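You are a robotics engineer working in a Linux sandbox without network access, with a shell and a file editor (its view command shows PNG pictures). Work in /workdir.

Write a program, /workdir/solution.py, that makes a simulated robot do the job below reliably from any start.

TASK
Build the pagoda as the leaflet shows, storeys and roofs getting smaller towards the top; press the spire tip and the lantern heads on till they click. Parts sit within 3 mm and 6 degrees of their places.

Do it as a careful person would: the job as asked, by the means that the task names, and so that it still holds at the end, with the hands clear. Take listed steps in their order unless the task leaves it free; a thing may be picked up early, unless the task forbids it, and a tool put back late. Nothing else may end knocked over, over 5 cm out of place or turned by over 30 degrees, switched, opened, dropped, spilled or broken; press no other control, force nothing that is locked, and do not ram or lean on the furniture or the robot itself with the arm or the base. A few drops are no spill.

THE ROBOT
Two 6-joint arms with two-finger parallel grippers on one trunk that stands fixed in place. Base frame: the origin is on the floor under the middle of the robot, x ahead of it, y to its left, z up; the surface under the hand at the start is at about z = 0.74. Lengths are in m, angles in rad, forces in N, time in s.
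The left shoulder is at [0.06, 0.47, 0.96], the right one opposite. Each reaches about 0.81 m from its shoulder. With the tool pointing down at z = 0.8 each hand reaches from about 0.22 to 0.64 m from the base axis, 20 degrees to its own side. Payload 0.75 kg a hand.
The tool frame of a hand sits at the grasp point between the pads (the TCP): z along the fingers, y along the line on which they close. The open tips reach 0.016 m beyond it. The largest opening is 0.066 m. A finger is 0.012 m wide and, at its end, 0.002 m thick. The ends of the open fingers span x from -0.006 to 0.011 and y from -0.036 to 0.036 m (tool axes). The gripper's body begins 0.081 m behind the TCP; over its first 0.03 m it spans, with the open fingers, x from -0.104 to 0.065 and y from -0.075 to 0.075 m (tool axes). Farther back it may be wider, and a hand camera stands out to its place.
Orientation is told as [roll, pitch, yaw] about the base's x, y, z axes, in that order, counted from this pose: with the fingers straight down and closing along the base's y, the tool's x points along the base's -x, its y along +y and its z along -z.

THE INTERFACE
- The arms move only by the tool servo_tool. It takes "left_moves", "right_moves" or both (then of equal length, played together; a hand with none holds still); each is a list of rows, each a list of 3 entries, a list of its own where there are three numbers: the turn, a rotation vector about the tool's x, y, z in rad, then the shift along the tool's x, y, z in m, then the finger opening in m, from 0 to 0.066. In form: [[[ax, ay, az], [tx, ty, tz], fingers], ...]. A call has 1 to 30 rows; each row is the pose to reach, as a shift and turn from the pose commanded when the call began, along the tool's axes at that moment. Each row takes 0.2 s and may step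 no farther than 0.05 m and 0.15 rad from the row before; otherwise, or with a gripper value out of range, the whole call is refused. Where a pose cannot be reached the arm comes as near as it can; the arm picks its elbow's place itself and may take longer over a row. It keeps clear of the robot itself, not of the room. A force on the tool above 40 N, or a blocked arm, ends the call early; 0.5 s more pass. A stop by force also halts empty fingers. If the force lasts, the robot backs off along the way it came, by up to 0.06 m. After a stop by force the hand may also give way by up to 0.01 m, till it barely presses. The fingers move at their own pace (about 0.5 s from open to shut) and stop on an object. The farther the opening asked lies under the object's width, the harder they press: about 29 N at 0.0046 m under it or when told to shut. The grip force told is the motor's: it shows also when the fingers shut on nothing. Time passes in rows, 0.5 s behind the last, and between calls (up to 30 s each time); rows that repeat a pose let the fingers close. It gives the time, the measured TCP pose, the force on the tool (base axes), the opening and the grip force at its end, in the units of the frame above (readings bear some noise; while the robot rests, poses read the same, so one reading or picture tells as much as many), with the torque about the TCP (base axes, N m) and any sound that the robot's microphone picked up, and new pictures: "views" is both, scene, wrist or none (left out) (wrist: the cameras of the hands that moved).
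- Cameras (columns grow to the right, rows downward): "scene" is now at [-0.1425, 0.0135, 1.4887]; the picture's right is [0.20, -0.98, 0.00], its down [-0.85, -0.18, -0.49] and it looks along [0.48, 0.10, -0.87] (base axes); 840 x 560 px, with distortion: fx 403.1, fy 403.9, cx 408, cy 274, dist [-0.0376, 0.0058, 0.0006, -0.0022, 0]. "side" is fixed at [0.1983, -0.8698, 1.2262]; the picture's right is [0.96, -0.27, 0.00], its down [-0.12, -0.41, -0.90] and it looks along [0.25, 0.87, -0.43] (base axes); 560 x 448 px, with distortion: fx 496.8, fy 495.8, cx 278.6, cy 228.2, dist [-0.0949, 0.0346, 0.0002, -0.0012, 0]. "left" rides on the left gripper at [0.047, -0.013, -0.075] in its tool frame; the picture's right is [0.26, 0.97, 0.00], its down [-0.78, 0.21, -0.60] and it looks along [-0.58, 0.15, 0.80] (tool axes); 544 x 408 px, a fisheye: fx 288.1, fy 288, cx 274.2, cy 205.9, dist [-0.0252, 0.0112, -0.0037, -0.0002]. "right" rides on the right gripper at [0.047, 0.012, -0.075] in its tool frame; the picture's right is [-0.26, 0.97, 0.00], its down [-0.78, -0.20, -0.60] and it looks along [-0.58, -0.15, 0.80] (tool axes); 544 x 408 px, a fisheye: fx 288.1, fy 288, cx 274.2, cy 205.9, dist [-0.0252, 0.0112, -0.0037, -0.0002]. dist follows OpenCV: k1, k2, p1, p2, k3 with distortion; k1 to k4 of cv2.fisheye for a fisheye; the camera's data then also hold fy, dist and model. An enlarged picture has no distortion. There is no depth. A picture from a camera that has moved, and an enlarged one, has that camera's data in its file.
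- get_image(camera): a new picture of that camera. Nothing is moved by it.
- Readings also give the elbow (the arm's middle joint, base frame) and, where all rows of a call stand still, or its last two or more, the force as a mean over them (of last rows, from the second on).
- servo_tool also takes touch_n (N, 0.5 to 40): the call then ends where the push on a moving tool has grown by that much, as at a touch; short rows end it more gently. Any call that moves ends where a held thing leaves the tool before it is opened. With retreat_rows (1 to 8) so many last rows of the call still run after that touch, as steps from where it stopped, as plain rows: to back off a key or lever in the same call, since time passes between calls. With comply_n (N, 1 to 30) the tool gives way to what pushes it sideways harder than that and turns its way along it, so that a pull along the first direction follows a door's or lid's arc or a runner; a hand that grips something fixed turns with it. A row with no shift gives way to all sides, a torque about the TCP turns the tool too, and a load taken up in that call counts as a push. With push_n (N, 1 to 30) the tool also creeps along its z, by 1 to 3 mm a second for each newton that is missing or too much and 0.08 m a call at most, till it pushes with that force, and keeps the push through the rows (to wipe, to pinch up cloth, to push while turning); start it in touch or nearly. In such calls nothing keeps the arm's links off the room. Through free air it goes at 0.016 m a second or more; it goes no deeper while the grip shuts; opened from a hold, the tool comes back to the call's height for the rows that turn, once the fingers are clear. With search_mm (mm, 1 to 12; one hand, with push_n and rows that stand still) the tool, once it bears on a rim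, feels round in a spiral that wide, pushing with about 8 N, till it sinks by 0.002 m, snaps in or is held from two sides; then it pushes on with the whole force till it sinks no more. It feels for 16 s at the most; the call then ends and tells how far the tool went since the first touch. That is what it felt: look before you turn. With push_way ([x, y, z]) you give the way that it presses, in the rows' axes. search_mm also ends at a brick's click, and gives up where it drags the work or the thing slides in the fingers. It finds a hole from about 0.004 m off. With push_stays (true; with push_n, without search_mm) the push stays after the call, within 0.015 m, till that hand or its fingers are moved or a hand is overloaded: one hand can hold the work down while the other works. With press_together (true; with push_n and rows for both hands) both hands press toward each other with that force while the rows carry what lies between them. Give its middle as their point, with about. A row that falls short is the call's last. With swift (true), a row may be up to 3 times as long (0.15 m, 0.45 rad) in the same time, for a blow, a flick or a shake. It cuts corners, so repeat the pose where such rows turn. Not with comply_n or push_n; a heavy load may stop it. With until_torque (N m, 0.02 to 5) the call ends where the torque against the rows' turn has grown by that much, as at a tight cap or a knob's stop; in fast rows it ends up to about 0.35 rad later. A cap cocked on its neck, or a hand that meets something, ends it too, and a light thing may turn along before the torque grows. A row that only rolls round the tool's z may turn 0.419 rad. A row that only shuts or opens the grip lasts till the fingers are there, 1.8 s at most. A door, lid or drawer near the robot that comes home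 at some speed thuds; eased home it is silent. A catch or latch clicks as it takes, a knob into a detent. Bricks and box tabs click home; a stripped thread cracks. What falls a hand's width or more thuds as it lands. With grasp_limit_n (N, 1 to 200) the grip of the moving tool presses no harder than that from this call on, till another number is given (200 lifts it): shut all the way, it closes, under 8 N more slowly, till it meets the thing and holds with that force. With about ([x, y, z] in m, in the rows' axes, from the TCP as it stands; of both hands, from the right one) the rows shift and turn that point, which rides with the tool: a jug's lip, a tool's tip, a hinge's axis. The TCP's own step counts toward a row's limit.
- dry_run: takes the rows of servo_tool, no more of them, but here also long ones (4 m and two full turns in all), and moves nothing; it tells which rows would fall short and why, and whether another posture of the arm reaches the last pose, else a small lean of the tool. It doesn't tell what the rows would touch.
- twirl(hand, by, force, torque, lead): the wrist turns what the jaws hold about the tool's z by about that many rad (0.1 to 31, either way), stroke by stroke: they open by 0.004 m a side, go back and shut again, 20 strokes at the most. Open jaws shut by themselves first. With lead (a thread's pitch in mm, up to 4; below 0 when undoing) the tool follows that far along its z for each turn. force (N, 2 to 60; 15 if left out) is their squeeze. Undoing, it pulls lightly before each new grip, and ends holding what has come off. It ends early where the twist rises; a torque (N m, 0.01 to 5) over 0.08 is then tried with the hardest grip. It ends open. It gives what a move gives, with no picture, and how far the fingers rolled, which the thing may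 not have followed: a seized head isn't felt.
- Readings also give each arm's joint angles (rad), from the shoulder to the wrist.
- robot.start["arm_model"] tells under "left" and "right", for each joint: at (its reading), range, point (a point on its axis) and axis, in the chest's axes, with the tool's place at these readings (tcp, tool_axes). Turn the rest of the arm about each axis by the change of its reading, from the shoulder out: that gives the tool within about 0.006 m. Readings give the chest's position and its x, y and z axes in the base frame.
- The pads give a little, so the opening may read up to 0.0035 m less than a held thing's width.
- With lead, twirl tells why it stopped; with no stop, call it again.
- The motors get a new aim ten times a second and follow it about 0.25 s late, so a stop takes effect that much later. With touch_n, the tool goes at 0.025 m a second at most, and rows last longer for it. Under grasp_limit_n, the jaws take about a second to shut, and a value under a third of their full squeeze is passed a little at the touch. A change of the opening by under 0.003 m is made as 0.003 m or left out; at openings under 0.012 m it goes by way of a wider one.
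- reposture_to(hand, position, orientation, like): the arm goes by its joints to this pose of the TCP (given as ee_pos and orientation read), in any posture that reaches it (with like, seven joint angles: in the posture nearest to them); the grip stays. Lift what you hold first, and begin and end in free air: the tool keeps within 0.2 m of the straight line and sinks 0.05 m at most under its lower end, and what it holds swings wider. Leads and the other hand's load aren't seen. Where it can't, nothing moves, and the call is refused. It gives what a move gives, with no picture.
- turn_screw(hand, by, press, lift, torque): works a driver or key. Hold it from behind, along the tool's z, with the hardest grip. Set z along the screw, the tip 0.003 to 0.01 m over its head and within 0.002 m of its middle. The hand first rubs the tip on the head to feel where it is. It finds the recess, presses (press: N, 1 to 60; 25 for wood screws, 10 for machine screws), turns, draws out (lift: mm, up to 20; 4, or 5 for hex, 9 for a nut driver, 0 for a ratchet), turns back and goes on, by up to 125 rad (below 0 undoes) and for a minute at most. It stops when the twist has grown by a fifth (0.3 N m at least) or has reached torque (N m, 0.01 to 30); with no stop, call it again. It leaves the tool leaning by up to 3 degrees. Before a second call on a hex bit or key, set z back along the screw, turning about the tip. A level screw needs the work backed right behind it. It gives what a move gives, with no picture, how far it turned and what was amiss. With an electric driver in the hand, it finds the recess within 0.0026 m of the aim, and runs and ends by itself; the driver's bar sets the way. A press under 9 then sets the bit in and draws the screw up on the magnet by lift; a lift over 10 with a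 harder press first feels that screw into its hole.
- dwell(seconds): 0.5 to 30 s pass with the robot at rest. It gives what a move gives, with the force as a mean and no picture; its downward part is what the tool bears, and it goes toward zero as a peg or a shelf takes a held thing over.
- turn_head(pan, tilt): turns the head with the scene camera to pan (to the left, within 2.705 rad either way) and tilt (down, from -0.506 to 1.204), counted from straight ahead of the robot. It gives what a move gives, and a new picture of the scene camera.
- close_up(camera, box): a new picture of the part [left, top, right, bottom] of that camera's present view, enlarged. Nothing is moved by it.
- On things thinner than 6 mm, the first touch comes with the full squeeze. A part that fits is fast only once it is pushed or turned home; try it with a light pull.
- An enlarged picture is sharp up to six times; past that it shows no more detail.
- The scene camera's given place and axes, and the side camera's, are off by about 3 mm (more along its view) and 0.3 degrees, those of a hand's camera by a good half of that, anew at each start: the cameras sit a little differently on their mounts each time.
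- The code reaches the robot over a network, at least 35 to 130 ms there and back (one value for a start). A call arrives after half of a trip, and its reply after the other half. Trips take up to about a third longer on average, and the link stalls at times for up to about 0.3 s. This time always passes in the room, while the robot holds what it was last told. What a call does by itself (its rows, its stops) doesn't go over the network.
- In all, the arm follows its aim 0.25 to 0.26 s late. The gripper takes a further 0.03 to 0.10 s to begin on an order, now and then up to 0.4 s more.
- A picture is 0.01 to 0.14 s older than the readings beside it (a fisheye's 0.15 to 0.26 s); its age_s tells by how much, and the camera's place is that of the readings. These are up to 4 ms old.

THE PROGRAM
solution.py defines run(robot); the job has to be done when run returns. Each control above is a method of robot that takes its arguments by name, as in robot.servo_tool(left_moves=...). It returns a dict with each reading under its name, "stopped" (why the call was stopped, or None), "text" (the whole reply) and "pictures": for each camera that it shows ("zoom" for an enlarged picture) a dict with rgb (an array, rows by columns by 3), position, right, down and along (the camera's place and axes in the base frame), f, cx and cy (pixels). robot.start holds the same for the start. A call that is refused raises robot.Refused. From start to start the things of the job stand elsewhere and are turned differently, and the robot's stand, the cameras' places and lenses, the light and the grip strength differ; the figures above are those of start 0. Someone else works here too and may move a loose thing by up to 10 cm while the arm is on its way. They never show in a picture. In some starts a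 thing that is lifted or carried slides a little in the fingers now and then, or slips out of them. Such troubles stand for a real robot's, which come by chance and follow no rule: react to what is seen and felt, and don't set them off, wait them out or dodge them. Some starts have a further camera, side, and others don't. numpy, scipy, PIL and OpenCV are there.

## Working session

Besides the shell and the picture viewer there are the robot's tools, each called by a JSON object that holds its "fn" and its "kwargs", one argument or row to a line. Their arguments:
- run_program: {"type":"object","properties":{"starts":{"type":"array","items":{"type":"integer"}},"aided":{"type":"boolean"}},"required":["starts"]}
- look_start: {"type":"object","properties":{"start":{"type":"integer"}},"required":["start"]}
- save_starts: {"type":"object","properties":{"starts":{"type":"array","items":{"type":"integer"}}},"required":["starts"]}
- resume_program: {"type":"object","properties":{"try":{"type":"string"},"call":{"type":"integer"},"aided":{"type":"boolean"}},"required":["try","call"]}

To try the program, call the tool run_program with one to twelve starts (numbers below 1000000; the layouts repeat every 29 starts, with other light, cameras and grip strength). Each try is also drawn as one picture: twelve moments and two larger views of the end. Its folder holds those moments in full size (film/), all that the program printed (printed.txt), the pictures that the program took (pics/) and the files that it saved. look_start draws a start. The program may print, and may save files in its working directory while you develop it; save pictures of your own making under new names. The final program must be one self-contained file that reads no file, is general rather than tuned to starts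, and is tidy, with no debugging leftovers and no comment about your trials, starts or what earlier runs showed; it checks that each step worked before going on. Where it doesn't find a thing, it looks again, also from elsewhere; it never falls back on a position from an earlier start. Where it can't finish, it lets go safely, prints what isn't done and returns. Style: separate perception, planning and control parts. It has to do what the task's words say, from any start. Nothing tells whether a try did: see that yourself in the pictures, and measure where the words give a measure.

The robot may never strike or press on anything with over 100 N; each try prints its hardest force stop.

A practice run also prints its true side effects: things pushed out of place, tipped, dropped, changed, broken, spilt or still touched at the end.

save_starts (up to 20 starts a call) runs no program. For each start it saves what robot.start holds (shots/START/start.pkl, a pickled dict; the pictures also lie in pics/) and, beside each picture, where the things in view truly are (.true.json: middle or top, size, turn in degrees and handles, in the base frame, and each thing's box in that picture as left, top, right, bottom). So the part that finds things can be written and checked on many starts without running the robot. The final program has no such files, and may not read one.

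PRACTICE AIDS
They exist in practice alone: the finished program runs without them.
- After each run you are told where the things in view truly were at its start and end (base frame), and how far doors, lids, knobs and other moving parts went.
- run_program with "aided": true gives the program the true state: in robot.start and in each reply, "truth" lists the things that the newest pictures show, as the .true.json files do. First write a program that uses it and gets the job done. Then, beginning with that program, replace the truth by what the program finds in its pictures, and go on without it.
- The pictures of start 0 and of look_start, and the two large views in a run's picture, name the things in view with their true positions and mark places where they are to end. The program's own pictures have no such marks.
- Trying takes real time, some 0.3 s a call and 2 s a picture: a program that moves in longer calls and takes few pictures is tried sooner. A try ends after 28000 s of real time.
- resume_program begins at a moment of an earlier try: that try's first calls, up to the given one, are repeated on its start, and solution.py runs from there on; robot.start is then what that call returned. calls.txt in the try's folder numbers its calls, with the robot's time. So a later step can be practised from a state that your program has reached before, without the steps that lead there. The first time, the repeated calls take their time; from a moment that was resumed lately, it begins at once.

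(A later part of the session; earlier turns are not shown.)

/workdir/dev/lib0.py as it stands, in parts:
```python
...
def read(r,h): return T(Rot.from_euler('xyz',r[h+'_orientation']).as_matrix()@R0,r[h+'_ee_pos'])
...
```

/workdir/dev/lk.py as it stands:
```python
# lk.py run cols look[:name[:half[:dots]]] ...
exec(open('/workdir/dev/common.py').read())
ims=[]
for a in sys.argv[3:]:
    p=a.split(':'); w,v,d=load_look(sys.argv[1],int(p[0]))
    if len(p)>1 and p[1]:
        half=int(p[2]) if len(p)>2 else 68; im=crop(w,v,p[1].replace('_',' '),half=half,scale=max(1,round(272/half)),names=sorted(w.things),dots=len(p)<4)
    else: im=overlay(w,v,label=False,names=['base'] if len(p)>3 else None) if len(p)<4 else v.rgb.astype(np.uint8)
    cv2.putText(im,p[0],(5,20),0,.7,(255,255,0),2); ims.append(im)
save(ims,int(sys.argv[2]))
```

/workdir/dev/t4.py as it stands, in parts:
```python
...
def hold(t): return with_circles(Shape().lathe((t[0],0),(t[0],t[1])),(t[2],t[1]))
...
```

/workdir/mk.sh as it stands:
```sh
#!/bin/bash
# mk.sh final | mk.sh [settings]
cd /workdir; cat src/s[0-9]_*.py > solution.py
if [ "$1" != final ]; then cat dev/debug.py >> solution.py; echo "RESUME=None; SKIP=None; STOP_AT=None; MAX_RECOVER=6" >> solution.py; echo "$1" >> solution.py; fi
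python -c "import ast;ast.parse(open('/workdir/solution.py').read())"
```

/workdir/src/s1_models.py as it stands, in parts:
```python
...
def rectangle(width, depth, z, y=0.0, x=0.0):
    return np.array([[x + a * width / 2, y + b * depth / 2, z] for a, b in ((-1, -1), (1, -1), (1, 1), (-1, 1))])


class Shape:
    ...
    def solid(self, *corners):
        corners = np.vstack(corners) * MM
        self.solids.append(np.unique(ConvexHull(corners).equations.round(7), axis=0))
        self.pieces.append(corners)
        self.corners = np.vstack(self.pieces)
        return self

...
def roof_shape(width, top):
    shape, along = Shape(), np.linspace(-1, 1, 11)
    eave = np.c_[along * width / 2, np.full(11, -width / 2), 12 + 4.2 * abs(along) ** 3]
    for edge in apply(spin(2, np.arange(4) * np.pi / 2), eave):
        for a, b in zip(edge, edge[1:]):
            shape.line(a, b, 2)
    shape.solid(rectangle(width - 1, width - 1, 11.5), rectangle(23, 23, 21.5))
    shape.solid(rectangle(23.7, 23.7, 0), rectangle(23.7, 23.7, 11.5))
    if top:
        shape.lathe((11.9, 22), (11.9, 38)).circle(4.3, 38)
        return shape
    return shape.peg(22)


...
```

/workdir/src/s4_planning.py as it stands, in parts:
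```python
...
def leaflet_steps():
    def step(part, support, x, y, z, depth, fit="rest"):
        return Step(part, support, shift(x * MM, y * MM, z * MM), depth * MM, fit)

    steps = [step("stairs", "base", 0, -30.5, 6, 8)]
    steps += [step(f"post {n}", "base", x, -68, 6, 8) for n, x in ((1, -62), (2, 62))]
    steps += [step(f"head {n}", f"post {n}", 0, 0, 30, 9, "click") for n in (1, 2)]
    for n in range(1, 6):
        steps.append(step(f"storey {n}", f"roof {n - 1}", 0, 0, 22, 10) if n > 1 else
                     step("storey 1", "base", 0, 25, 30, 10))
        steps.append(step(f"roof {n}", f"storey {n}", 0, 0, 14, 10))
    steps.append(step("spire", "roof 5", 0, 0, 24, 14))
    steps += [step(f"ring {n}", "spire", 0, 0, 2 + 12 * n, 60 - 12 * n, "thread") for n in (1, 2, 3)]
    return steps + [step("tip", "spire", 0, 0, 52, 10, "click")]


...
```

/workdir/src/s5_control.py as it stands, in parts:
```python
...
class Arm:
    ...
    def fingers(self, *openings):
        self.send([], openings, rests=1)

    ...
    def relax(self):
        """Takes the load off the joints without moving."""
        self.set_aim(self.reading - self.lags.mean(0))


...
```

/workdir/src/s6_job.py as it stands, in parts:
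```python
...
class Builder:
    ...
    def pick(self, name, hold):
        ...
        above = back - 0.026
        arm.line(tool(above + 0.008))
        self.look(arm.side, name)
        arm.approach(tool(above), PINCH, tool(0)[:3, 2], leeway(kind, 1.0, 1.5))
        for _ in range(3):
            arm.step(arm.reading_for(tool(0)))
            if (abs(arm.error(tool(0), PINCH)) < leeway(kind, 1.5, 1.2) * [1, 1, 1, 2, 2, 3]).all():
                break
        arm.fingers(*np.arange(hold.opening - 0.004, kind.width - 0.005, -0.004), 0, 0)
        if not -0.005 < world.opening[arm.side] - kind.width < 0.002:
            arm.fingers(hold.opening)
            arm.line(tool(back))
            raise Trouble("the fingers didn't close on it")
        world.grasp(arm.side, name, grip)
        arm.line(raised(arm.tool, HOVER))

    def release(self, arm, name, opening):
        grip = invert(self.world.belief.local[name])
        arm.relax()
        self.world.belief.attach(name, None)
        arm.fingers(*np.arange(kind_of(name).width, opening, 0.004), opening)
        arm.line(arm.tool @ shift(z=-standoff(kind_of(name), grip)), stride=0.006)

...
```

```bash
cd /workdir && python - <<'E'
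import re
p='src/s4_planning.py'; s=open(p).read()
s=s.replace('f"storey {n}", 0, 0, 14, 10))','f"storey {n}", 0, 0, 16, 8))'); open(p,'w').write(s)
p='src/s1_models.py'; s=open(p).read()
s=s.replace('''    shape.solid(rectangle(width - 1, width - 1, 11.5), rectangle(23, 23, 21.5))
    shape.solid(rectangle(23.7, 23.7, 0), rectangle(23.7, 23.7, 11.5))''','''    shape.solid(rectangle(width - 1, width - 1, 8), rectangle(width - 1, width - 1, 11.5), rectangle(23, 23, 21.5))
    shape.solid(rectangle(23.7, 23.7, 0), rectangle(23.7, 23.7, 8))'''); open(p,'w').write(s)
p='src/s6_job.py'; s=open(p).read()
s=s.replace('''        arm.fingers(*np.arange(hold.opening - 0.004''','''        arm.relax()
        arm.fingers(*np.arange(hold.opening - 0.004'''); open(p,'w').write(s)
E
./mk.sh "MAX_RECOVER=2; RESUME='/workdir/runs/014_start24/state352.pkl'"; sed -n 350,354p runs/014_start24/calls.txt
```

```text
350 575.3 s reposture_to
351 577.3 s servo_tool
352 579.6 s servo_tool
353 582.0 s servo_tool
354 582.1 s get_image
```

{"fn": "resume_program", "kwargs": {
  "try": "014_start24",
  "call": 352,
  "aided": true
}}

```text
start 24: the program ran to its end; ended at 1397 s after 485 calls; force stops 0; side effects: pagoda ring0 on the floor; pagoda ring2 on the floor; picture: runs/015_start24/film.png
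truly, at the start (base frame, m): pagoda base middle [0.405, 0.164, 0.76], turned -83.0 degrees; stone stairs middle [0.28, 0.0, 0.761], turned -90.0 degrees; first storey middle [0.5, -0.17, 0.758], turned -90.0 degrees; first roof middle [0.516, 0.334, 0.762], turned -176.0 degrees; second storey middle [0.425, 0.0, 0.758], turned -90.0 degrees; second roof middle [0.379, 0.358, 0.762], turned -92.0 degrees; third storey middle [0.425, -0.085, 0.758], turned -90.0 degrees; third roof middle [0.558, 0.5, 0.762], turned 9.0 degrees; fourth storey middle [0.491, -0.018, 0.758], turned 56.0 degrees; fourth roof middle [0.308, 0.51, 0.762], turned -92.0 degrees; fifth storey middle [0.599, -0.12, 0.752], turned -4.0 degrees; fifth roof middle [0.416, 0.592, 0.759], turned -119.0 degrees; spire middle [0.425, -0.175, 0.777], turned -90.0 degrees; spire ring middle [0.398, -0.258, 0.746], turned 136.0 degrees; spire ring middle [0.35, -0.055, 0.752], turned -90.0 degrees; spire ring middle [0.364, -0.106, 0.752], turned -5.0 degrees
truly, at the end (base frame, m): pagoda base middle [0.405, 0.164, 0.76], turned -83.0 degrees; stone stairs middle [0.375, 0.16, 0.761], turned -83.0 degrees; first storey middle [0.431, 0.166, 0.784], turned -83.0 degrees; first roof middle [0.431, 0.166, 0.804], turned -173.0 degrees; second storey middle [0.431, 0.166, 0.821], turned 7.0 degrees; second roof middle [0.432, 0.166, 0.842], turned -83.0 degrees; third storey middle [0.432, 0.165, 0.859], turned 7.0 degrees; third roof middle [0.432, 0.165, 0.879], turned 7.0 degrees; fourth storey middle [0.432, 0.165, 0.896], turned 97.0 degrees; fourth roof middle [0.432, 0.165, 0.916], turned 7.0 degrees; fifth storey middle [0.432, 0.165, 0.934], turned -173.0 degrees; fifth roof middle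 [0.432, 0.165, 0.956], turned -174.0 degrees; spire middle [0.307, 0.165, 0.758], turned -84.0 degrees; spire ring middle [-0.859, -0.197, 0.006], turned -22.0 degrees; spire ring middle [0.285, 0.197, 0.751], turned 164.0 degrees; spire ring middle [0.015, 0.901, 0.006], turned -94.0 degrees
calls 837 looks 78 real 1472s cpu 63s
```

```bash
cd /workdir; cut -c1-330 runs/015_start24/log.txt | grep -v "  look" | awk '/spire/{f=1} f' | head -90
```

```text
[ 614   981] PICK spire right [ 427. -184.  798.] lean60 o19 q[0.31 0.92 1.35 0.92 1.5  0.79]
[ 623   991]   approach up [-4.4 5.2 -7.4] in [-0.1 1.3 0.4] [-0.4 -0.3 0.8] tilt [-0.2 -0.0 -0.3]
[ 626   994]   grasp off(tool) [0.4 0.1 0.5 -0.3 -0.1 -0.0]
[ 627   996]   end pick w 0.0065 truth err ('[-4.5 -1.8 0.1 0.0]', 0) on base 
[ 627   997] MOUNT spire right [ 425.  156. 1011.] lean60 o19 q[ 1.08  0.79  0.84 -0.32  0.5  -2.76]
[ 636  1021]   approach up [-2.2 4.6 -3.3] in [-0.4 0.3 -0.6] tilt [-0.2 -0.2 0.1]
[ 641  1033]   lower [1.3 0.2 -12.9]3 [0.8 0.7 -6.6]1 [1.4 0.5 -2.5]1 [1.4 0.5 -2.4]1 [0.6 0.3 -2.2]4 tilt [-0.1 0.0 -0.1]
[ 645  1041]   end mount w 0.0187 truth err ('[-1.2 -0.6 -0.7 0.0]', 0) on base [2.3 25.7 217.6 0.4 0.1]
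[ 648  1054] PICK ring 1 left [360. -98. 764.] lean30 o34 q[-1.01  0.99  1.05 -0.38  0.66 -2.41]
[ 656  1069]   approach up [0.0 -4.6 -1.5] in [0.1 0.3 0.6] tilt [-0.0 -0.1 -0.2]
[ 659  1072]   grasp off(tool) [0.1 -0.0 0.0 0.1 0.3 0.0]
[ 660  1074]   end pick w 0.0216 truth err ('[-3.9 0.5 -0.9 0.0]', 0) on base 
[ 660  1074] MOUNT ring 1 left [431. 172. 990.] lean30 o34 q[-0.47  0.28  1.52 -0.54  1.2  -1.74]
[ 670  1094]   approach up [1.1 -1.7 -13.5] in [-0.1 -0.6 -1.7] [0.0 0.1 -0.9] tilt [0.1 0.1 -0.1]
[ 685  1125]   lower [0.6 -0.3 -49.9]3 [-0.0 0.8 -46.1]2 [0.3 0.8 -44.0]2 [0.4 0.0 -40.1]2 [-0.0 -0.0 -36.9]2 [0.6 -0.1 -34.7]2 [-0.3 -0.8 -30.8]4 [0.1 -0.1 -26.6]3 [0.5 -0.5 -22.0]3 [0.1 0.6 -18.6]3 [0.2 0.3 -14.6]1 [0.0 0.2 -10.2]3 [-0.1 0.6 -7.6]4 [-0.5 1.4 -7.7]6 [-0.6 1.9 -7.6]6 tilt [0.6 0.4 0.2]
[ 689  1133]   end mount w 0.0334 truth err ('[-1.6 -0.6 -0.9 0.0]', 0) on base [2.7 25.8 233.4 0.0 -0.3]
[ 691  1145] PICK ring 2 right [ 395. -256.  761.] lean0 o34 q[ 0.57  0.53  1.91 -0.    0.71 -0.8 ]
[ 698  1154]   approach up [-0.5 -0.3 -6.6] in [-0.7 -1.0 -0.3] tilt [0.0 0.0 0.3]
[ 702  1157]   grasp off(tool) [-0.1 0.1 -0.3 0.1 0.0 -0.4]
[ 703  1160]   end pick w 0.0214 truth err ('[-4.1 -1.2 -0.2 0.0]', 1) on base 
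[ 703  1164] PUT_DOWN ring 2 right [283.  -1. 768.] lean0 o34 q[1.13 0.82 1.28 0.   1.04 1.39]
[ 710  1180]   lower [0.3 -0.4 -9.2]2 [0.1 -0.8 -7.9]8 [-0.8 -1.9 -7.0]8 [-0.8 -1.9 -7.0]10 tilt [-0.4 0.3 -0.1]
[ 714  1185]   end put_down w 0.0336 truth err ('[-3.1 -0.9 0.1 0.0]', 0) on base 
[ 717  1194] PICK ring 2 left [282.   3. 768.] lean0 o34 q[-1.13  0.82  1.29  0.    1.03 -1.39]
[ 725  1208]   approach up [0.9 1.2 -6.5] in [1.0 0.5 0.9] tilt [-0.0 -0.3 -0.0]
[ 728  1211]   grasp off(tool) [0.2 2.6 1.6 -0.7 0.2 -0.2]
[ 729  1213]   end pick w 0.0216 truth err ('[-2.4 0.0 -0.2 0.0]', 1) on base 
[ 729  1213] MOUNT ring 2 left [ 429.  160. 1005.] lean0 o34 q[-0.7   0.43  1.15  0.    1.56  1.28]
[ 739  1231]   approach up [2.6 -1.1 -9.5] in [-0.1 -0.6 1.2] [-0.2 0.1 0.3] tilt [0.1 -0.2 -0.2]
[ 751  1250]   lower [-0.6 -0.8 -38.2]3 [0.0 -0.4 -35.2]3 [-0.1 0.5 -32.9]3 [0.4 0.5 -30.5]2 [0.5 0.4 -27.1]4 [0.7 0.0 -24.6]3 [0.4 0.1 -19.5]2 [-0.3 0.2 -14.7]2 [-0.2 0.2 -10.0]2 [-0.5 0.4 -5.6]7 [-1.1 1.1 -5.1]11 [-1.2 1.1 -4.7]13 tilt [0.4 0.6 -0.0]
[ 755  1261]   end mount w 0.0336 truth err ('[-1.9 0.6 -1.7 0.0]', 0) on base [2.5 26.5 244.6 0.2 -0.0]
[ 755  1261] PICK ring 3 left [340. -55. 766.] lean15 o34 q[-1.15  1.    0.95  0.25  1.05  2.06]
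[ 764  1272]   approach up [2.6 -3.8 -2.2] in [1.6 -0.1 1.8] [-1.1 -0.8 -0.2] tilt [0.1 0.2 -0.1]
[ 767  1276]   grasp off(tool) [-2.0 -2.0 1.6 0.2 -0.0 0.2]
[ 768  1278]   end pick w 0.0206 truth err ('[-2.8 -0.8 -0.8 0.0]', 0) on base 
[ 768  1278] MOUNT ring 3 left [ 423.  161. 1015.] lean15 o34 q[-0.8   0.33  1.3   0.24  1.41  1.94]
[ 777  1297]   approach up [0.7 0.1 -12.0] in [-0.2 1.0 -1.4] [0.3 -0.5 -0.0] tilt [-0.1 0.2 -0.0]
[ 789  1340]   lower [-0.3 0.4 -26.2]2 [0.1 0.4 -25.7]2 [-0.8 -0.8 -21.6]3 [-0.8 -0.2 -21.9]3 [0.6 1.0 -17.5]2 [0.8 0.5 -16.7]2 [-1.2 -1.2 -12.2]2 [-0.6 -0.1 -8.3]2 [-0.4 0.4 -8.5]2 [-0.5 1.1 -6.8]5 [-0.6 0.6 -6.4]8 [-1.3 0.7 -6.5]8 tilt [0.3 0.4 0.2]
[ 793  1349]   end mount w 0.0336 truth err ('[-1.6 0.3 -0.1 0.0]', 0) on base [3.2 27.4 258.2 0.0 -0.4]
[ 795  1357] PICK tip right [ 477. -248.  760.] lean0 o28 q[ 0.49  0.7   1.55 -0.    0.88 -2.79]
[ 803  1368]   approach up [-3.0 -0.5 -7.9] in [0.0 -0.5 -0.1] tilt [-0.3 -0.0 -0.2]
[ 808  1371]   grasp off(tool) [0.4 0.3 -0.3 -0.3 0.1 -0.3]
[ 809  1374]   end pick w 0.0166 truth err None on base 
[ 809  1374] MOUNT tip right [ 433.  152. 1015.] lean90 o28 q[0.82 1.   0.76 1.72 0.88 1.33]
[ 826  1448] REPLY None ['heard: thud, thud, thud, thud']
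[ 827  1450] REPLY None ['heard: thud, thud']
[ 828  1451]   approach up [2.2 -3.2 -4.2] in [0.7 0.1 3.3] [-1.1 1.0 -9.4] [-1.1 0.3 -9.3] [2.9 -2.1 3.1] [-0.3 -0.4 8.0] [-0.4 0.1 3.3] tilt [0.5 -0.0 -0.1]
[ 830  1453]   lower [-1.5 0.6 -6.0]2 [0.9 -0.5 1.9]2 tilt [0.5 -0.5 0.3]
[ 832  1461] REPLY None ['heard: thud, thud']
[ 834  1464]   end mount w 0.0286 truth err None on base [3.6 27.5 269.4 0.0 0.2]
[ 837  1472] PRINT calls 837 looks 78 real 1472s cpu 63s
```

View /workdir/runs/015_start24/film.png

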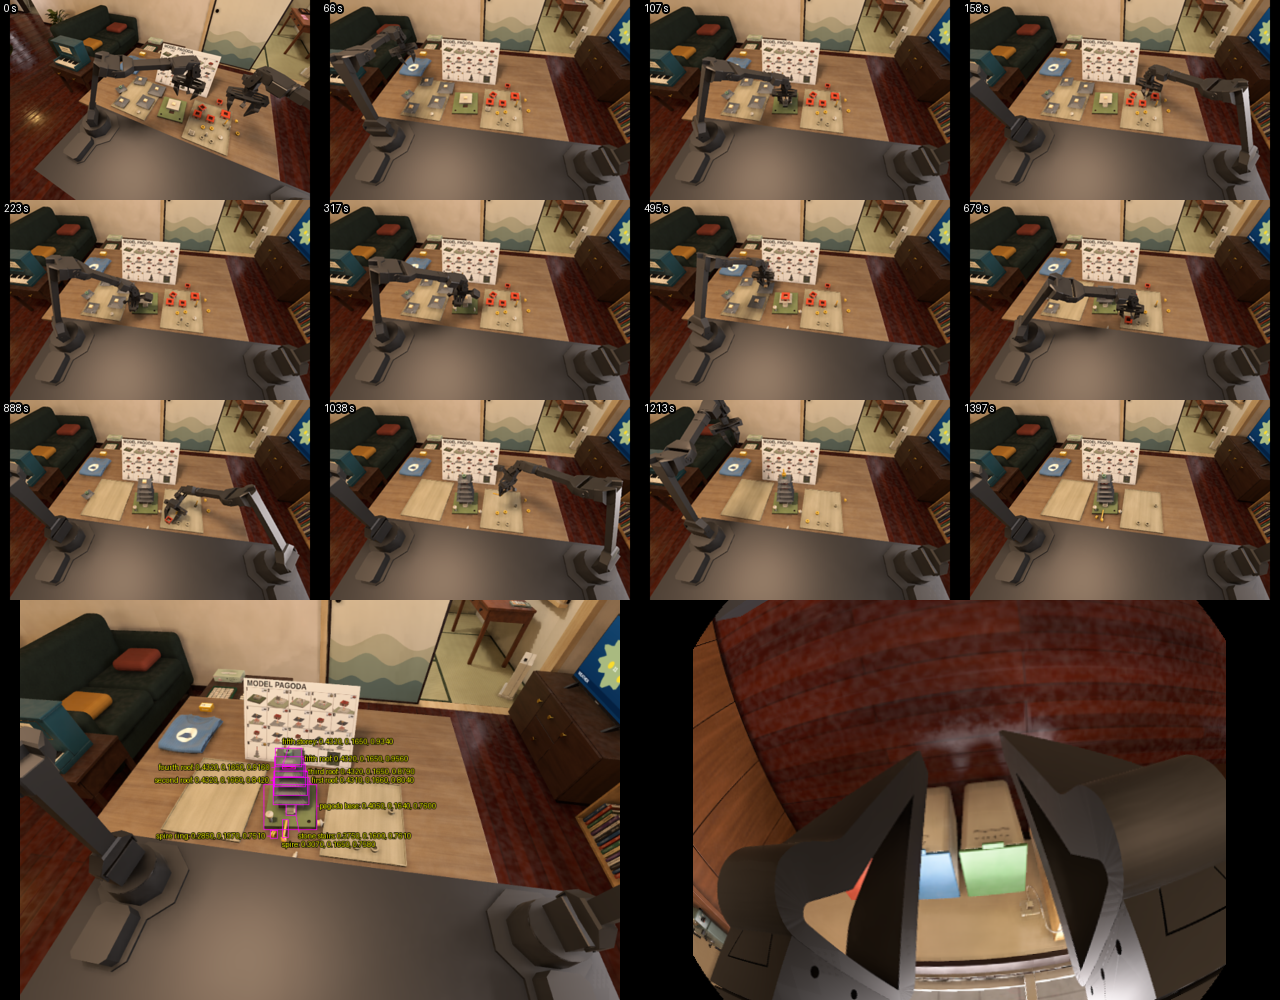

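```bash
cd /workdir && cut -c1-250 runs/015_start24/log.txt | grep -v "  look" | awk '/PICK spire/{exit} 1' | grep -v "grasp off\|end pick" | cut -c13-; grep "  look" runs/015_start24/log.txt | awk '$2>600' | cut -c1-330 | tail -32
```

```text
 MOUNT roof 2 left [433. 166. 865.] lean1 o35 q[-0.68  0.55  1.44 -0.01  1.16 -0.79]
   approach up [0.5 -0.9 -5.1] in [0.8 -1.0 1.5] [-0.1 -0.2 0.1] tilt [-0.2 -0.1 0.4]
   lower [0.1 -0.2 -9.7]2 [-0.0 -0.1 -5.1]3 [0.0 -0.1 -3.1]8 [-0.1 0.0 -3.1]7 [-0.2 0.1 -3.1]7 tilt [0.1 0.1 -0.3]
   end mount w 0.035 truth err ('[-2.0 -1.9 -2.5 -0.1]', 0) on base [0.0 25.5 83.1 -0.6 0.3]
 PICK storey 3 right [425. -86. 768.] lean0 o57 q[0.81 0.86 1.21 0.   1.07 0.81]
   approach up [-1.3 -3.0 -11.3] in [0.2 0.1 0.3] tilt [0.1 -0.2 0.1]
 PUT_DOWN storey 3 right [283.  -3. 766.] lean0 o57 q[ 1.13  0.82  1.29 -0.    1.04 -0.44]
   lower [-0.2 0.4 -9.1]2 [-0.5 0.9 -7.8]8 [-1.0 -0.8 -7.2]8 [-1.6 -1.5 -7.2]12 tilt [-0.4 0.1 -0.1]
   end put_down w 0.0569 truth err ('[-2.9 -1.2 -0.2 0.1]', 0) on base 
 PICK storey 3 left [288.  -4. 768.] lean0 o57 q[-1.12  0.84  1.24 -0.    1.06 -1.12]
   approach up [0.1 2.2 -8.7] in [1.0 0.3 0.2] [-1.5 -0.1 -0.4] [0.9 -0.7 0.7] tilt [-0.2 -0.0 0.0]
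 MOUNT storey 3 left [433. 166. 868.] lean1 o57 q[-0.68  0.54  1.43 -0.02  1.17 -0.79]
   approach up [-0.5 0.1 -9.1] in [-0.2 0.2 -0.5] tilt [0.1 0.1 -0.0]
   lower [0.3 -0.1 -12.6]2 [0.8 -0.4 -7.4]1 [-0.3 0.1 -3.9]6 [-0.5 0.3 -3.7]11 [-0.7 0.4 -3.7]12 tilt [0.1 0.3 0.2]
   end mount w 0.0569 truth err ('[-2.5 -1.8 -1.7 -0.5]', 0) on base [0.1 25.8 104.7 -0.3 0.4]
 PICK roof 3 left [561. 497. 783.] lean0 o35 q[ 0.06  0.74  1.38 -0.01  1.02 -0.09]
   approach up [1.3 0.9 -6.3] in [-0.2 0.2 -0.7] tilt [0.2 -0.0 0.0]
 MOUNT roof 3 left [434. 166. 900.] lean0 o35 q[-0.68  0.5   1.39 -0.01  1.25 -0.79]
   approach up [-0.4 -0.2 -9.1] in [-0.2 0.2 0.2] tilt [-0.2 0.2 0.0]
   lower [-0.1 -0.1 -9.8]2 [-0.2 -0.1 -5.8]2 [-0.2 0.1 -3.9]6 [-0.7 0.6 -3.7]10 [-0.8 0.8 -3.7]10 tilt [0.3 0.0 -0.1]
   end mount w 0.0348 truth err ('[-2.0 -1.2 -1.7 -0.1]', 0) on base [0.4 26.1 120.8 -0.3 0.2]
 PICK storey 4 left [487. -19. 768.] lean30 o52 q[-0.9   0.99  1.04  0.25  0.62 -0.46]
   approach up [4.0 -3.0 -1.9] in [1.5 -0.3 1.5] [-0.9 -0.9 -0.1] tilt [0.1 -0.1 0.1]
 MOUNT storey 4 left [429. 165. 906.] lean30 o52 q[-0.86  0.33  1.75  0.58  0.84 -1.32]
   approach up [0.3 -3.4 -6.2] in [0.7 1.3 -0.8] [-0.7 -0.4 -0.8] [-0.4 0.5 -0.2] tilt [0.1 -0.2 -0.1]
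   lower [0.1 -0.3 -12.2]4 [-0.0 0.4 -7.7]2 [0.3 0.6 -3.8]4 [-0.3 0.9 -3.5]7 [-0.4 1.0 -3.5]6 tilt [0.1 0.2 0.2]
   end mount w 0.0518 truth err ('[-1.6 -2.0 -1.1 -0.3]', 0) on base [0.7 26.3 142.3 -0.1 -0.3]
 PICK roof 4 left [307. 504. 785.] lean3 o35 q[0.1  0.16 2.48 0.1  0.51 1.6 ]
   approach up [-6.6 -2.0 -6.9] in [-0.5 -0.8 -0.6] tilt [-0.1 0.2 0.2]
 MOUNT roof 4 left [434. 165. 939.] lean0 o35 q[-0.68  0.47  1.31 -0.01  1.37 -0.8 ]
   approach up [0.4 -0.5 -7.6] in [1.0 -0.7 3.4] [-0.3 -0.1 0.5] tilt [0.2 -0.0 -0.2]
   lower [-0.4 0.6 -9.7]5 [0.6 0.4 -5.6]2 [0.7 1.0 -3.7]6 [-0.6 1.1 -3.2]10 [-0.7 1.2 -3.2]10 tilt [0.3 0.4 0.2]
   end mount w 0.0348 truth err ('[-1.4 -1.5 -2.4 -0.3]', 0) on base [1.4 26.4 158.0 -0.4 -0.1]
 PICK storey 5 right [ 591. -122.  762.] lean45 o47 q[ 0.74  0.99  1.19 -1.02  0.64  1.57]
   approach up [4.0 -0.2 -3.1] in [0.5 0.4 1.0] tilt [0.0 -0.1 0.1]
 PUT_DOWN storey 5 right [286.  -8. 768.] lean45 o47 q[ 0.84  0.96  1.23  0.81  1.27 -2.15]
   lower [-0.5 -0.2 -10.0]2 [-0.2 -0.1 -7.2]3 [-0.4 -0.6 -7.2]7 [-0.6 -0.6 -7.1]8 tilt [-0.2 0.0 -0.1]
   end put_down w 0.0468 truth err ('[-3.2 -0.8 -0.3 -0.0]', 0) on base 
 PICK storey 5 left [287.  -7. 768.] lean0 o47 q[-1.13  0.85  1.22 -0.    1.07 -0.6 ]
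   approach up [1.4 1.1 -7.1] in [-1.8 3.5 -2.0] [0.7 -1.1 1.1] tilt [-0.4 0.1 0.3]
 MOUNT storey 5 left [432. 164. 943.] lean1 o47 q[-0.68  0.47  1.29 -0.01  1.39 -0.79]
   approach up [0.2 -0.8 -10.6] in [0.5 -0.5 0.2] [0.7 -0.3 -0.4] [-0.2 -0.1 -0.1] tilt [0.0 0.1 -0.3]
   lower [0.1 0.1 -11.7]3 [0.4 -0.1 -7.1]2 [0.1 0.5 -3.4]6 [-0.4 0.8 -3.1]12 [-1.1 0.6 -3.1]10 tilt [0.2 0.3 0.4]
   end mount w 0.0468 truth err ('[-1.5 -1.5 -2.0 0.1]', 0) on base [1.7 26.4 179.4 -0.1 -0.1]
 PICK roof 5 left [419. 595. 778.] lean3 o35 q[ 0.36  0.45  1.97 -0.07  0.74 -0.65]
   approach up [-4.2 -0.4 -7.5] in [-0.3 -0.5 -0.4] tilt [-0.1 0.0 0.2]
 MOUNT roof 5 left [434. 164. 977.] lean0 o35 q[-0.68  0.45  1.21 -0.01  1.48 -0.79]
   approach up [1.7 -0.8 -8.1] in [0.1 -0.5 1.7] [0.1 -0.6 0.7] [-0.1 -0.0 0.2] tilt [0.0 -0.0 0.1]
   lower [0.0 0.2 -9.9]3 [0.1 0.3 -7.1]3 [0.1 0.4 -4.4]2 [-0.2 1.0 -3.3]5 [-1.1 1.1 -3.1]9 [-1.1 1.1 -3.1]10 tilt [0.2 0.3 -0.1]
   end mount w 0.0346 truth err ('[-1.5 -1.2 -1.4 -0.2]', 0) on base [2.3 26.5 194.9 -0.1 0.3]
[ 631  1013]   look47 right f288 0.5s: roof tray 0.69/175/5.6/s1, roof 5 0.90/126/0.9/s1, head 1 0.59/80/1.0/s2, base 0.73/32/0.1/s0, spire 0.86/30/0.0/s0, leaflet 0.82/22/0.4/s1  
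[ 633  1018]   look48 right f288 0.4s: roof tray 0.70/161/0.7/s1, head 2 NO, roof 5 0.60/48/0.4/s1, spire 0.85/30/0.0/s0, base 0.89/26/0.4/s1, leaflet 0.96/26/0.6/s2, stairs 0.66/24/0.1/s0, roof 1 0.67/14/0.2/s0, roof 2 0.57/14/0.3/s1, roof 3 NO, roof 4 NO MISSING {'head 2'}
[ 634  1019]   look49 right f1398 0.1s: spire 0.88/31/0.1/s1, roof 5 0.79/25/0.3/s1  
[ 645  1041]   look50 right f288 0.5s: roof tray 0.69/166/0.3/s0, roof 5 0.68/83/0.5/s1, head 2 NO, base 0.85/45/0.6/s2, spire 0.84/43/1.6/s4, stairs 0.67/36/0.2/s0, leaflet 0.95/26/0.4/s1, roof 1 0.69/24/0.1/s0, parts tray 0.63/23/0.5/s2, roof 2 NO, roof 3 NO, roof 4 NO MISSING {'head 2'}
[ 652  1066]   look51 left f288 0.3s: parts tray 0.90/151/1.9/s3, ring 3 0.90/106/0.4/s1, ring 1 0.96/103/0.2/s1  
[ 654  1068]   look52 left f288 0.2s: parts tray 0.93/129/0.2/s1, ring 3 0.86/108/0.1/s0, ring 1 0.97/91/0.2/s1  
[ 663  1085]   look53 left f288 0.7s: parts tray 0.65/248/4.6/s3, ring 3 0.61/114/0.0/s0, head 2 NO, roof tray 0.73/88/0.9/s1, roof 5 0.59/78/1.2/s3, ring 1 0.95/68/3.2/s2, base 0.85/55/0.3/s0, spire 0.72/33/0.2/s1, roof 3 0.45/23/0.2/s1, roof 1 0.69/22/0.0/s0, roof 2 0.56/22/0.2/s1, leaflet 0.52/20/0.2/s0, roof 4 0.63/23/0.1/s0
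[ 665  1089]   look54 left f288 0.4s: parts tray 0.68/306/0.3/s1, ring 3 0.64/114/0.0/s0, head 2 NO, roof tray 0.75/88/0.0/s0, ring 1 0.97/70/0.1/s1, base 0.90/63/0.1/s0, roof 5 0.82/62/0.3/s1, roof 2 0.83/20/0.2/s1, leaflet 0.72/19/0.1/s0, roof 1 0.75/19/0.3/s1, roof 3 0.93/19/0.1/s0, roof 4 0.85/20/0.1/s0 MISSING {'head 2'}
[ 666  1090]   look55 left f1473 0.3s: ring 1 0.87/74/0.3/s2, head 2 NO, roof 5 0.81/39/0.7/s6, base 0.67/27/0.2/s1  
[ 689  1133]   look56 left f288 0.5s: parts tray 0.64/239/0.1/s0, ring 3 0.60/114/0.1/s0, roof 5 0.76/105/0.3/s1, ring 1 0.88/98/1.8/s4, head 2 NO, base 0.73/53/0.1/s0, roof tray 0.65/46/0.0/s0, spire 0.65/33/0.3/s3, roof 2 0.56/27/0.2/s1, roof 3 0.57/26/0.2/s0, roof 4 0.49/25/0.1/s0, roof 1 0.71/23/0.1/s0, leaflet 0.53/17/0.1/s
[ 694  1151]   look57 right f288 0.4s: parts tray 0.85/168/0.9/s1, ring 2 0.88/106/0.8/s1, base 0.81/85/0.1/s0, storey 1 0.57/43/0.1/s0, tip 0.84/31/0.3/s1  
[ 696  1153]   look58 right f288 0.2s: parts tray 0.86/166/0.1/s1, ring 2 0.83/108/0.4/s1, base 0.84/54/0.0/s0  
[ 705  1173]   look59 right f288 0.5s: parts tray 0.88/247/1.9/s1, ring 2 0.82/84/0.7/s3, ring 3 0.80/74/0.1/s0, base 0.86/48/0.4/s1  
[ 714  1185]   look60 right f288 0.3s: parts tray 0.86/239/0.4/s4, ring 3 0.79/111/0.1/s1, ring 2 0.91/108/1.0/s0, base 0.94/40/0.1/s1  
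[ 721  1204]   look61 left f288 0.4s: parts tray 0.87/206/1.2/s2, ring 2 0.89/108/0.3/s1, base 0.81/88/0.7/s2, roof 1 0.87/29/0.3/s1, leaflet 0.99/12/0.1/s0  
[ 723  1207]   look62 left f288 0.3s: parts tray 0.89/169/0.3/s2, ring 2 0.91/105/0.3/s1, base 0.78/88/0.4/s2, storey 1 0.84/16/0.1/s0, leaflet 0.99/13/0.1/s0, roof 1 0.58/13/0.1/s0  
[ 732  1222]   look63 left f288 0.7s: parts tray 0.65/165/1.0/s3, roof 5 0.65/112/2.0/s5, ring 3 0.65/114/0.1/s0, ring 1 0.91/98/0.7/s2, head 2 NO, ring 2 0.77/86/0.4/s2, head 1 0.66/78/0.5/s0, base 0.76/61/0.1/s0, roof 3 NO, roof 2 0.44/40/0.1/s0, roof 4 NO, roof 1 0.74/36/0.1/s0, leaflet 0.65/34/0.3/s0, spire 0.66/33/0.3/s2, s
[ 734  1226]   look64 left f288 0.5s: parts tray 0.58/167/0.1/s0, ring 3 0.65/111/0.1/s0, roof 5 0.72/109/0.1/s0, ring 1 0.86/99/0.2/s0, head 2 NO, head 1 0.50/88/0.2/s0, ring 2 0.80/85/0.2/s0, base 0.72/79/0.4/s1, roof 4 0.57/42/0.1/s0, roof 3 0.40/42/0.1/s0, roof 2 0.47/39/0.2/s1, roof 1 0.68/36/0.2/s1, leaflet 0.74/35/0.1/s0,
[ 735  1227]   look65 left f1458 0.2s: ring 2 0.80/87/0.9/s10, ring 1 0.80/53/1.2/s7, roof 5 0.69/13/0.2/s1, spire 0.43/14/0.3/s3  
[ 755  1261]   look66 left f288 0.5s: parts tray 0.62/264/0.3/s1, roof 5 0.67/120/0.3/s3, ring 3 0.60/111/0.1/s0, ring 2 0.81/98/1.1/s4, head 1 0.56/89/0.7/s3, ring 1 0.83/78/0.2/s1, base 0.59/52/0.1/s0, head 2 NO, roof 3 NO, roof 4 0.50/42/0.1/s0, leaflet 0.40/34/0.1/s0, roof 2 NO, spire NO, roof 1 0.74/17/0.0/s0, tip NO  
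[ 758  1268]   look67 left f288 0.3s: parts tray 0.87/186/2.4/s5, ring 3 0.97/90/0.3/s1, base 0.78/31/0.3/s0  
[ 760  1270]   look68 left f288 0.2s: parts tray 0.87/154/0.1/s1, ring 3 0.96/91/0.2/s1  
[ 770  1286]   look69 left f288 0.7s: parts tray 0.71/150/7.2/s2, roof tray 0.77/123/2.0/s3, head 2 NO, roof 5 0.59/82/1.4/s4, ring 3 0.87/75/0.5/s2, ring 2 0.67/76/1.1/s7, tip NO, base 0.71/51/0.3/s1, ring 1 0.62/54/0.1/s0, roof 4 NO, spire 0.54/27/1.2/s0, leaflet 0.55/24/0.2/s0, roof 1 0.64/26/0.1/s0, roof 2 NO, roof 3 NO MISS
[ 772  1291]   look70 left f288 0.4s: parts tray 0.69/155/0.3/s0, roof tray 0.79/114/0.3/s0, head 2 NO, roof 5 0.65/84/0.2/s1, base 0.78/82/0.1/s0, ring 3 0.75/76/0.1/s0, ring 1 0.78/52/0.5/s4, ring 2 0.80/49/0.1/s0, tip NO, roof 3 0.62/42/0.2/s1, roof 1 0.70/41/0.1/s0, roof 2 0.71/41/0.1/s0, roof 4 0.41/41/0.1/s0, leaflet 0.73/
[ 773  1292]   look71 left f1473 0.3s: ring 3 0.84/76/0.6/s6, head 2 NO, ring 1 0.60/52/0.2/s2, ring 2 0.67/50/0.5/s4, roof 5 0.53/43/0.2/s1, base NO MISSING {'head 2'}
[ 793  1349]   look72 left f288 0.5s: parts tray 0.68/241/0.3/s1, roof tray 0.80/106/0.1/s0, roof 5 0.70/97/0.7/s3, head 2 NO, ring 3 0.86/86/2.4/s8, ring 2 0.82/54/0.2/s1, base 0.84/55/0.2/s1, ring 1 0.76/44/0.2/s1, roof 3 0.60/40/0.3/s2, roof 4 0.63/40/0.2/s1, tip NO, roof 2 0.65/22/0.1/s0, leaflet 0.68/22/0.2/s0, roof 1 0.66/
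[ 799  1364]   look73 right f288 0.3s: parts tray 0.91/88/1.2/s1, tip 0.76/54/1.4/s3  
[ 801  1367]   look74 right f288 0.2s: parts tray 0.88/67/0.1/s0, tip 0.70/54/0.2/s1  
[ 813  1397]   look75 right f288 0.6s: roof 5 0.84/74/1.5/s1, ring 3 0.72/75/0.9/s5, ring 1 0.67/62/1.2/s9, ring 2 0.58/56/0.5/s2, tip 0.88/34/0.4/s2, roof tray 0.74/27/0.1/s0, head 1 NO, spire 0.80/23/0.9/s5, roof 4 0.58/18/0.2/s0  
[ 815  1406]   look76 right f288 0.4s: roof 5 0.79/72/0.3/s1, ring 3 0.75/70/0.3/s2, ring 1 0.72/57/0.3/s2, ring 2 0.67/55/0.2/s0, tip 0.86/34/0.1/s0, spire 0.70/23/0.2/s1, roof tray NO, roof 4 0.64/18/0.1/s0, head 1 NO  
[ 816  1409]   look77 right f1044 0.3s: ring 3 0.70/46/0.2/s1, tip 0.79/35/0.4/s2, spire 0.72/23/0.3/s5, roof tray NO  
[ 834  1464]   look78 right f288 0.7s: head 1 0.57/94/0.6/s1, roof 5 0.78/93/0.7/s5, ring 3 NO, ring 2 NO, ring 1 NO, tip NO, head 2 NO, roof 4 0.66/24/0.2/s1, roof tray 0.56/24/0.6/s0, roof 3 NO, roof 2 0.58/21/0.5/s3, roof 1 0.85/20/0.2/s0, base NO, leaflet 0.97/15/0.9/s2 MISSING {'tip', 'ring 2', 'ring 3', 'ring 1'}
```

```bash
cd /workdir && python dev/lk.py 015 3 49 50:spire:68 55 71 75:tip:90 77 && echo ok
```

```text
ok
```

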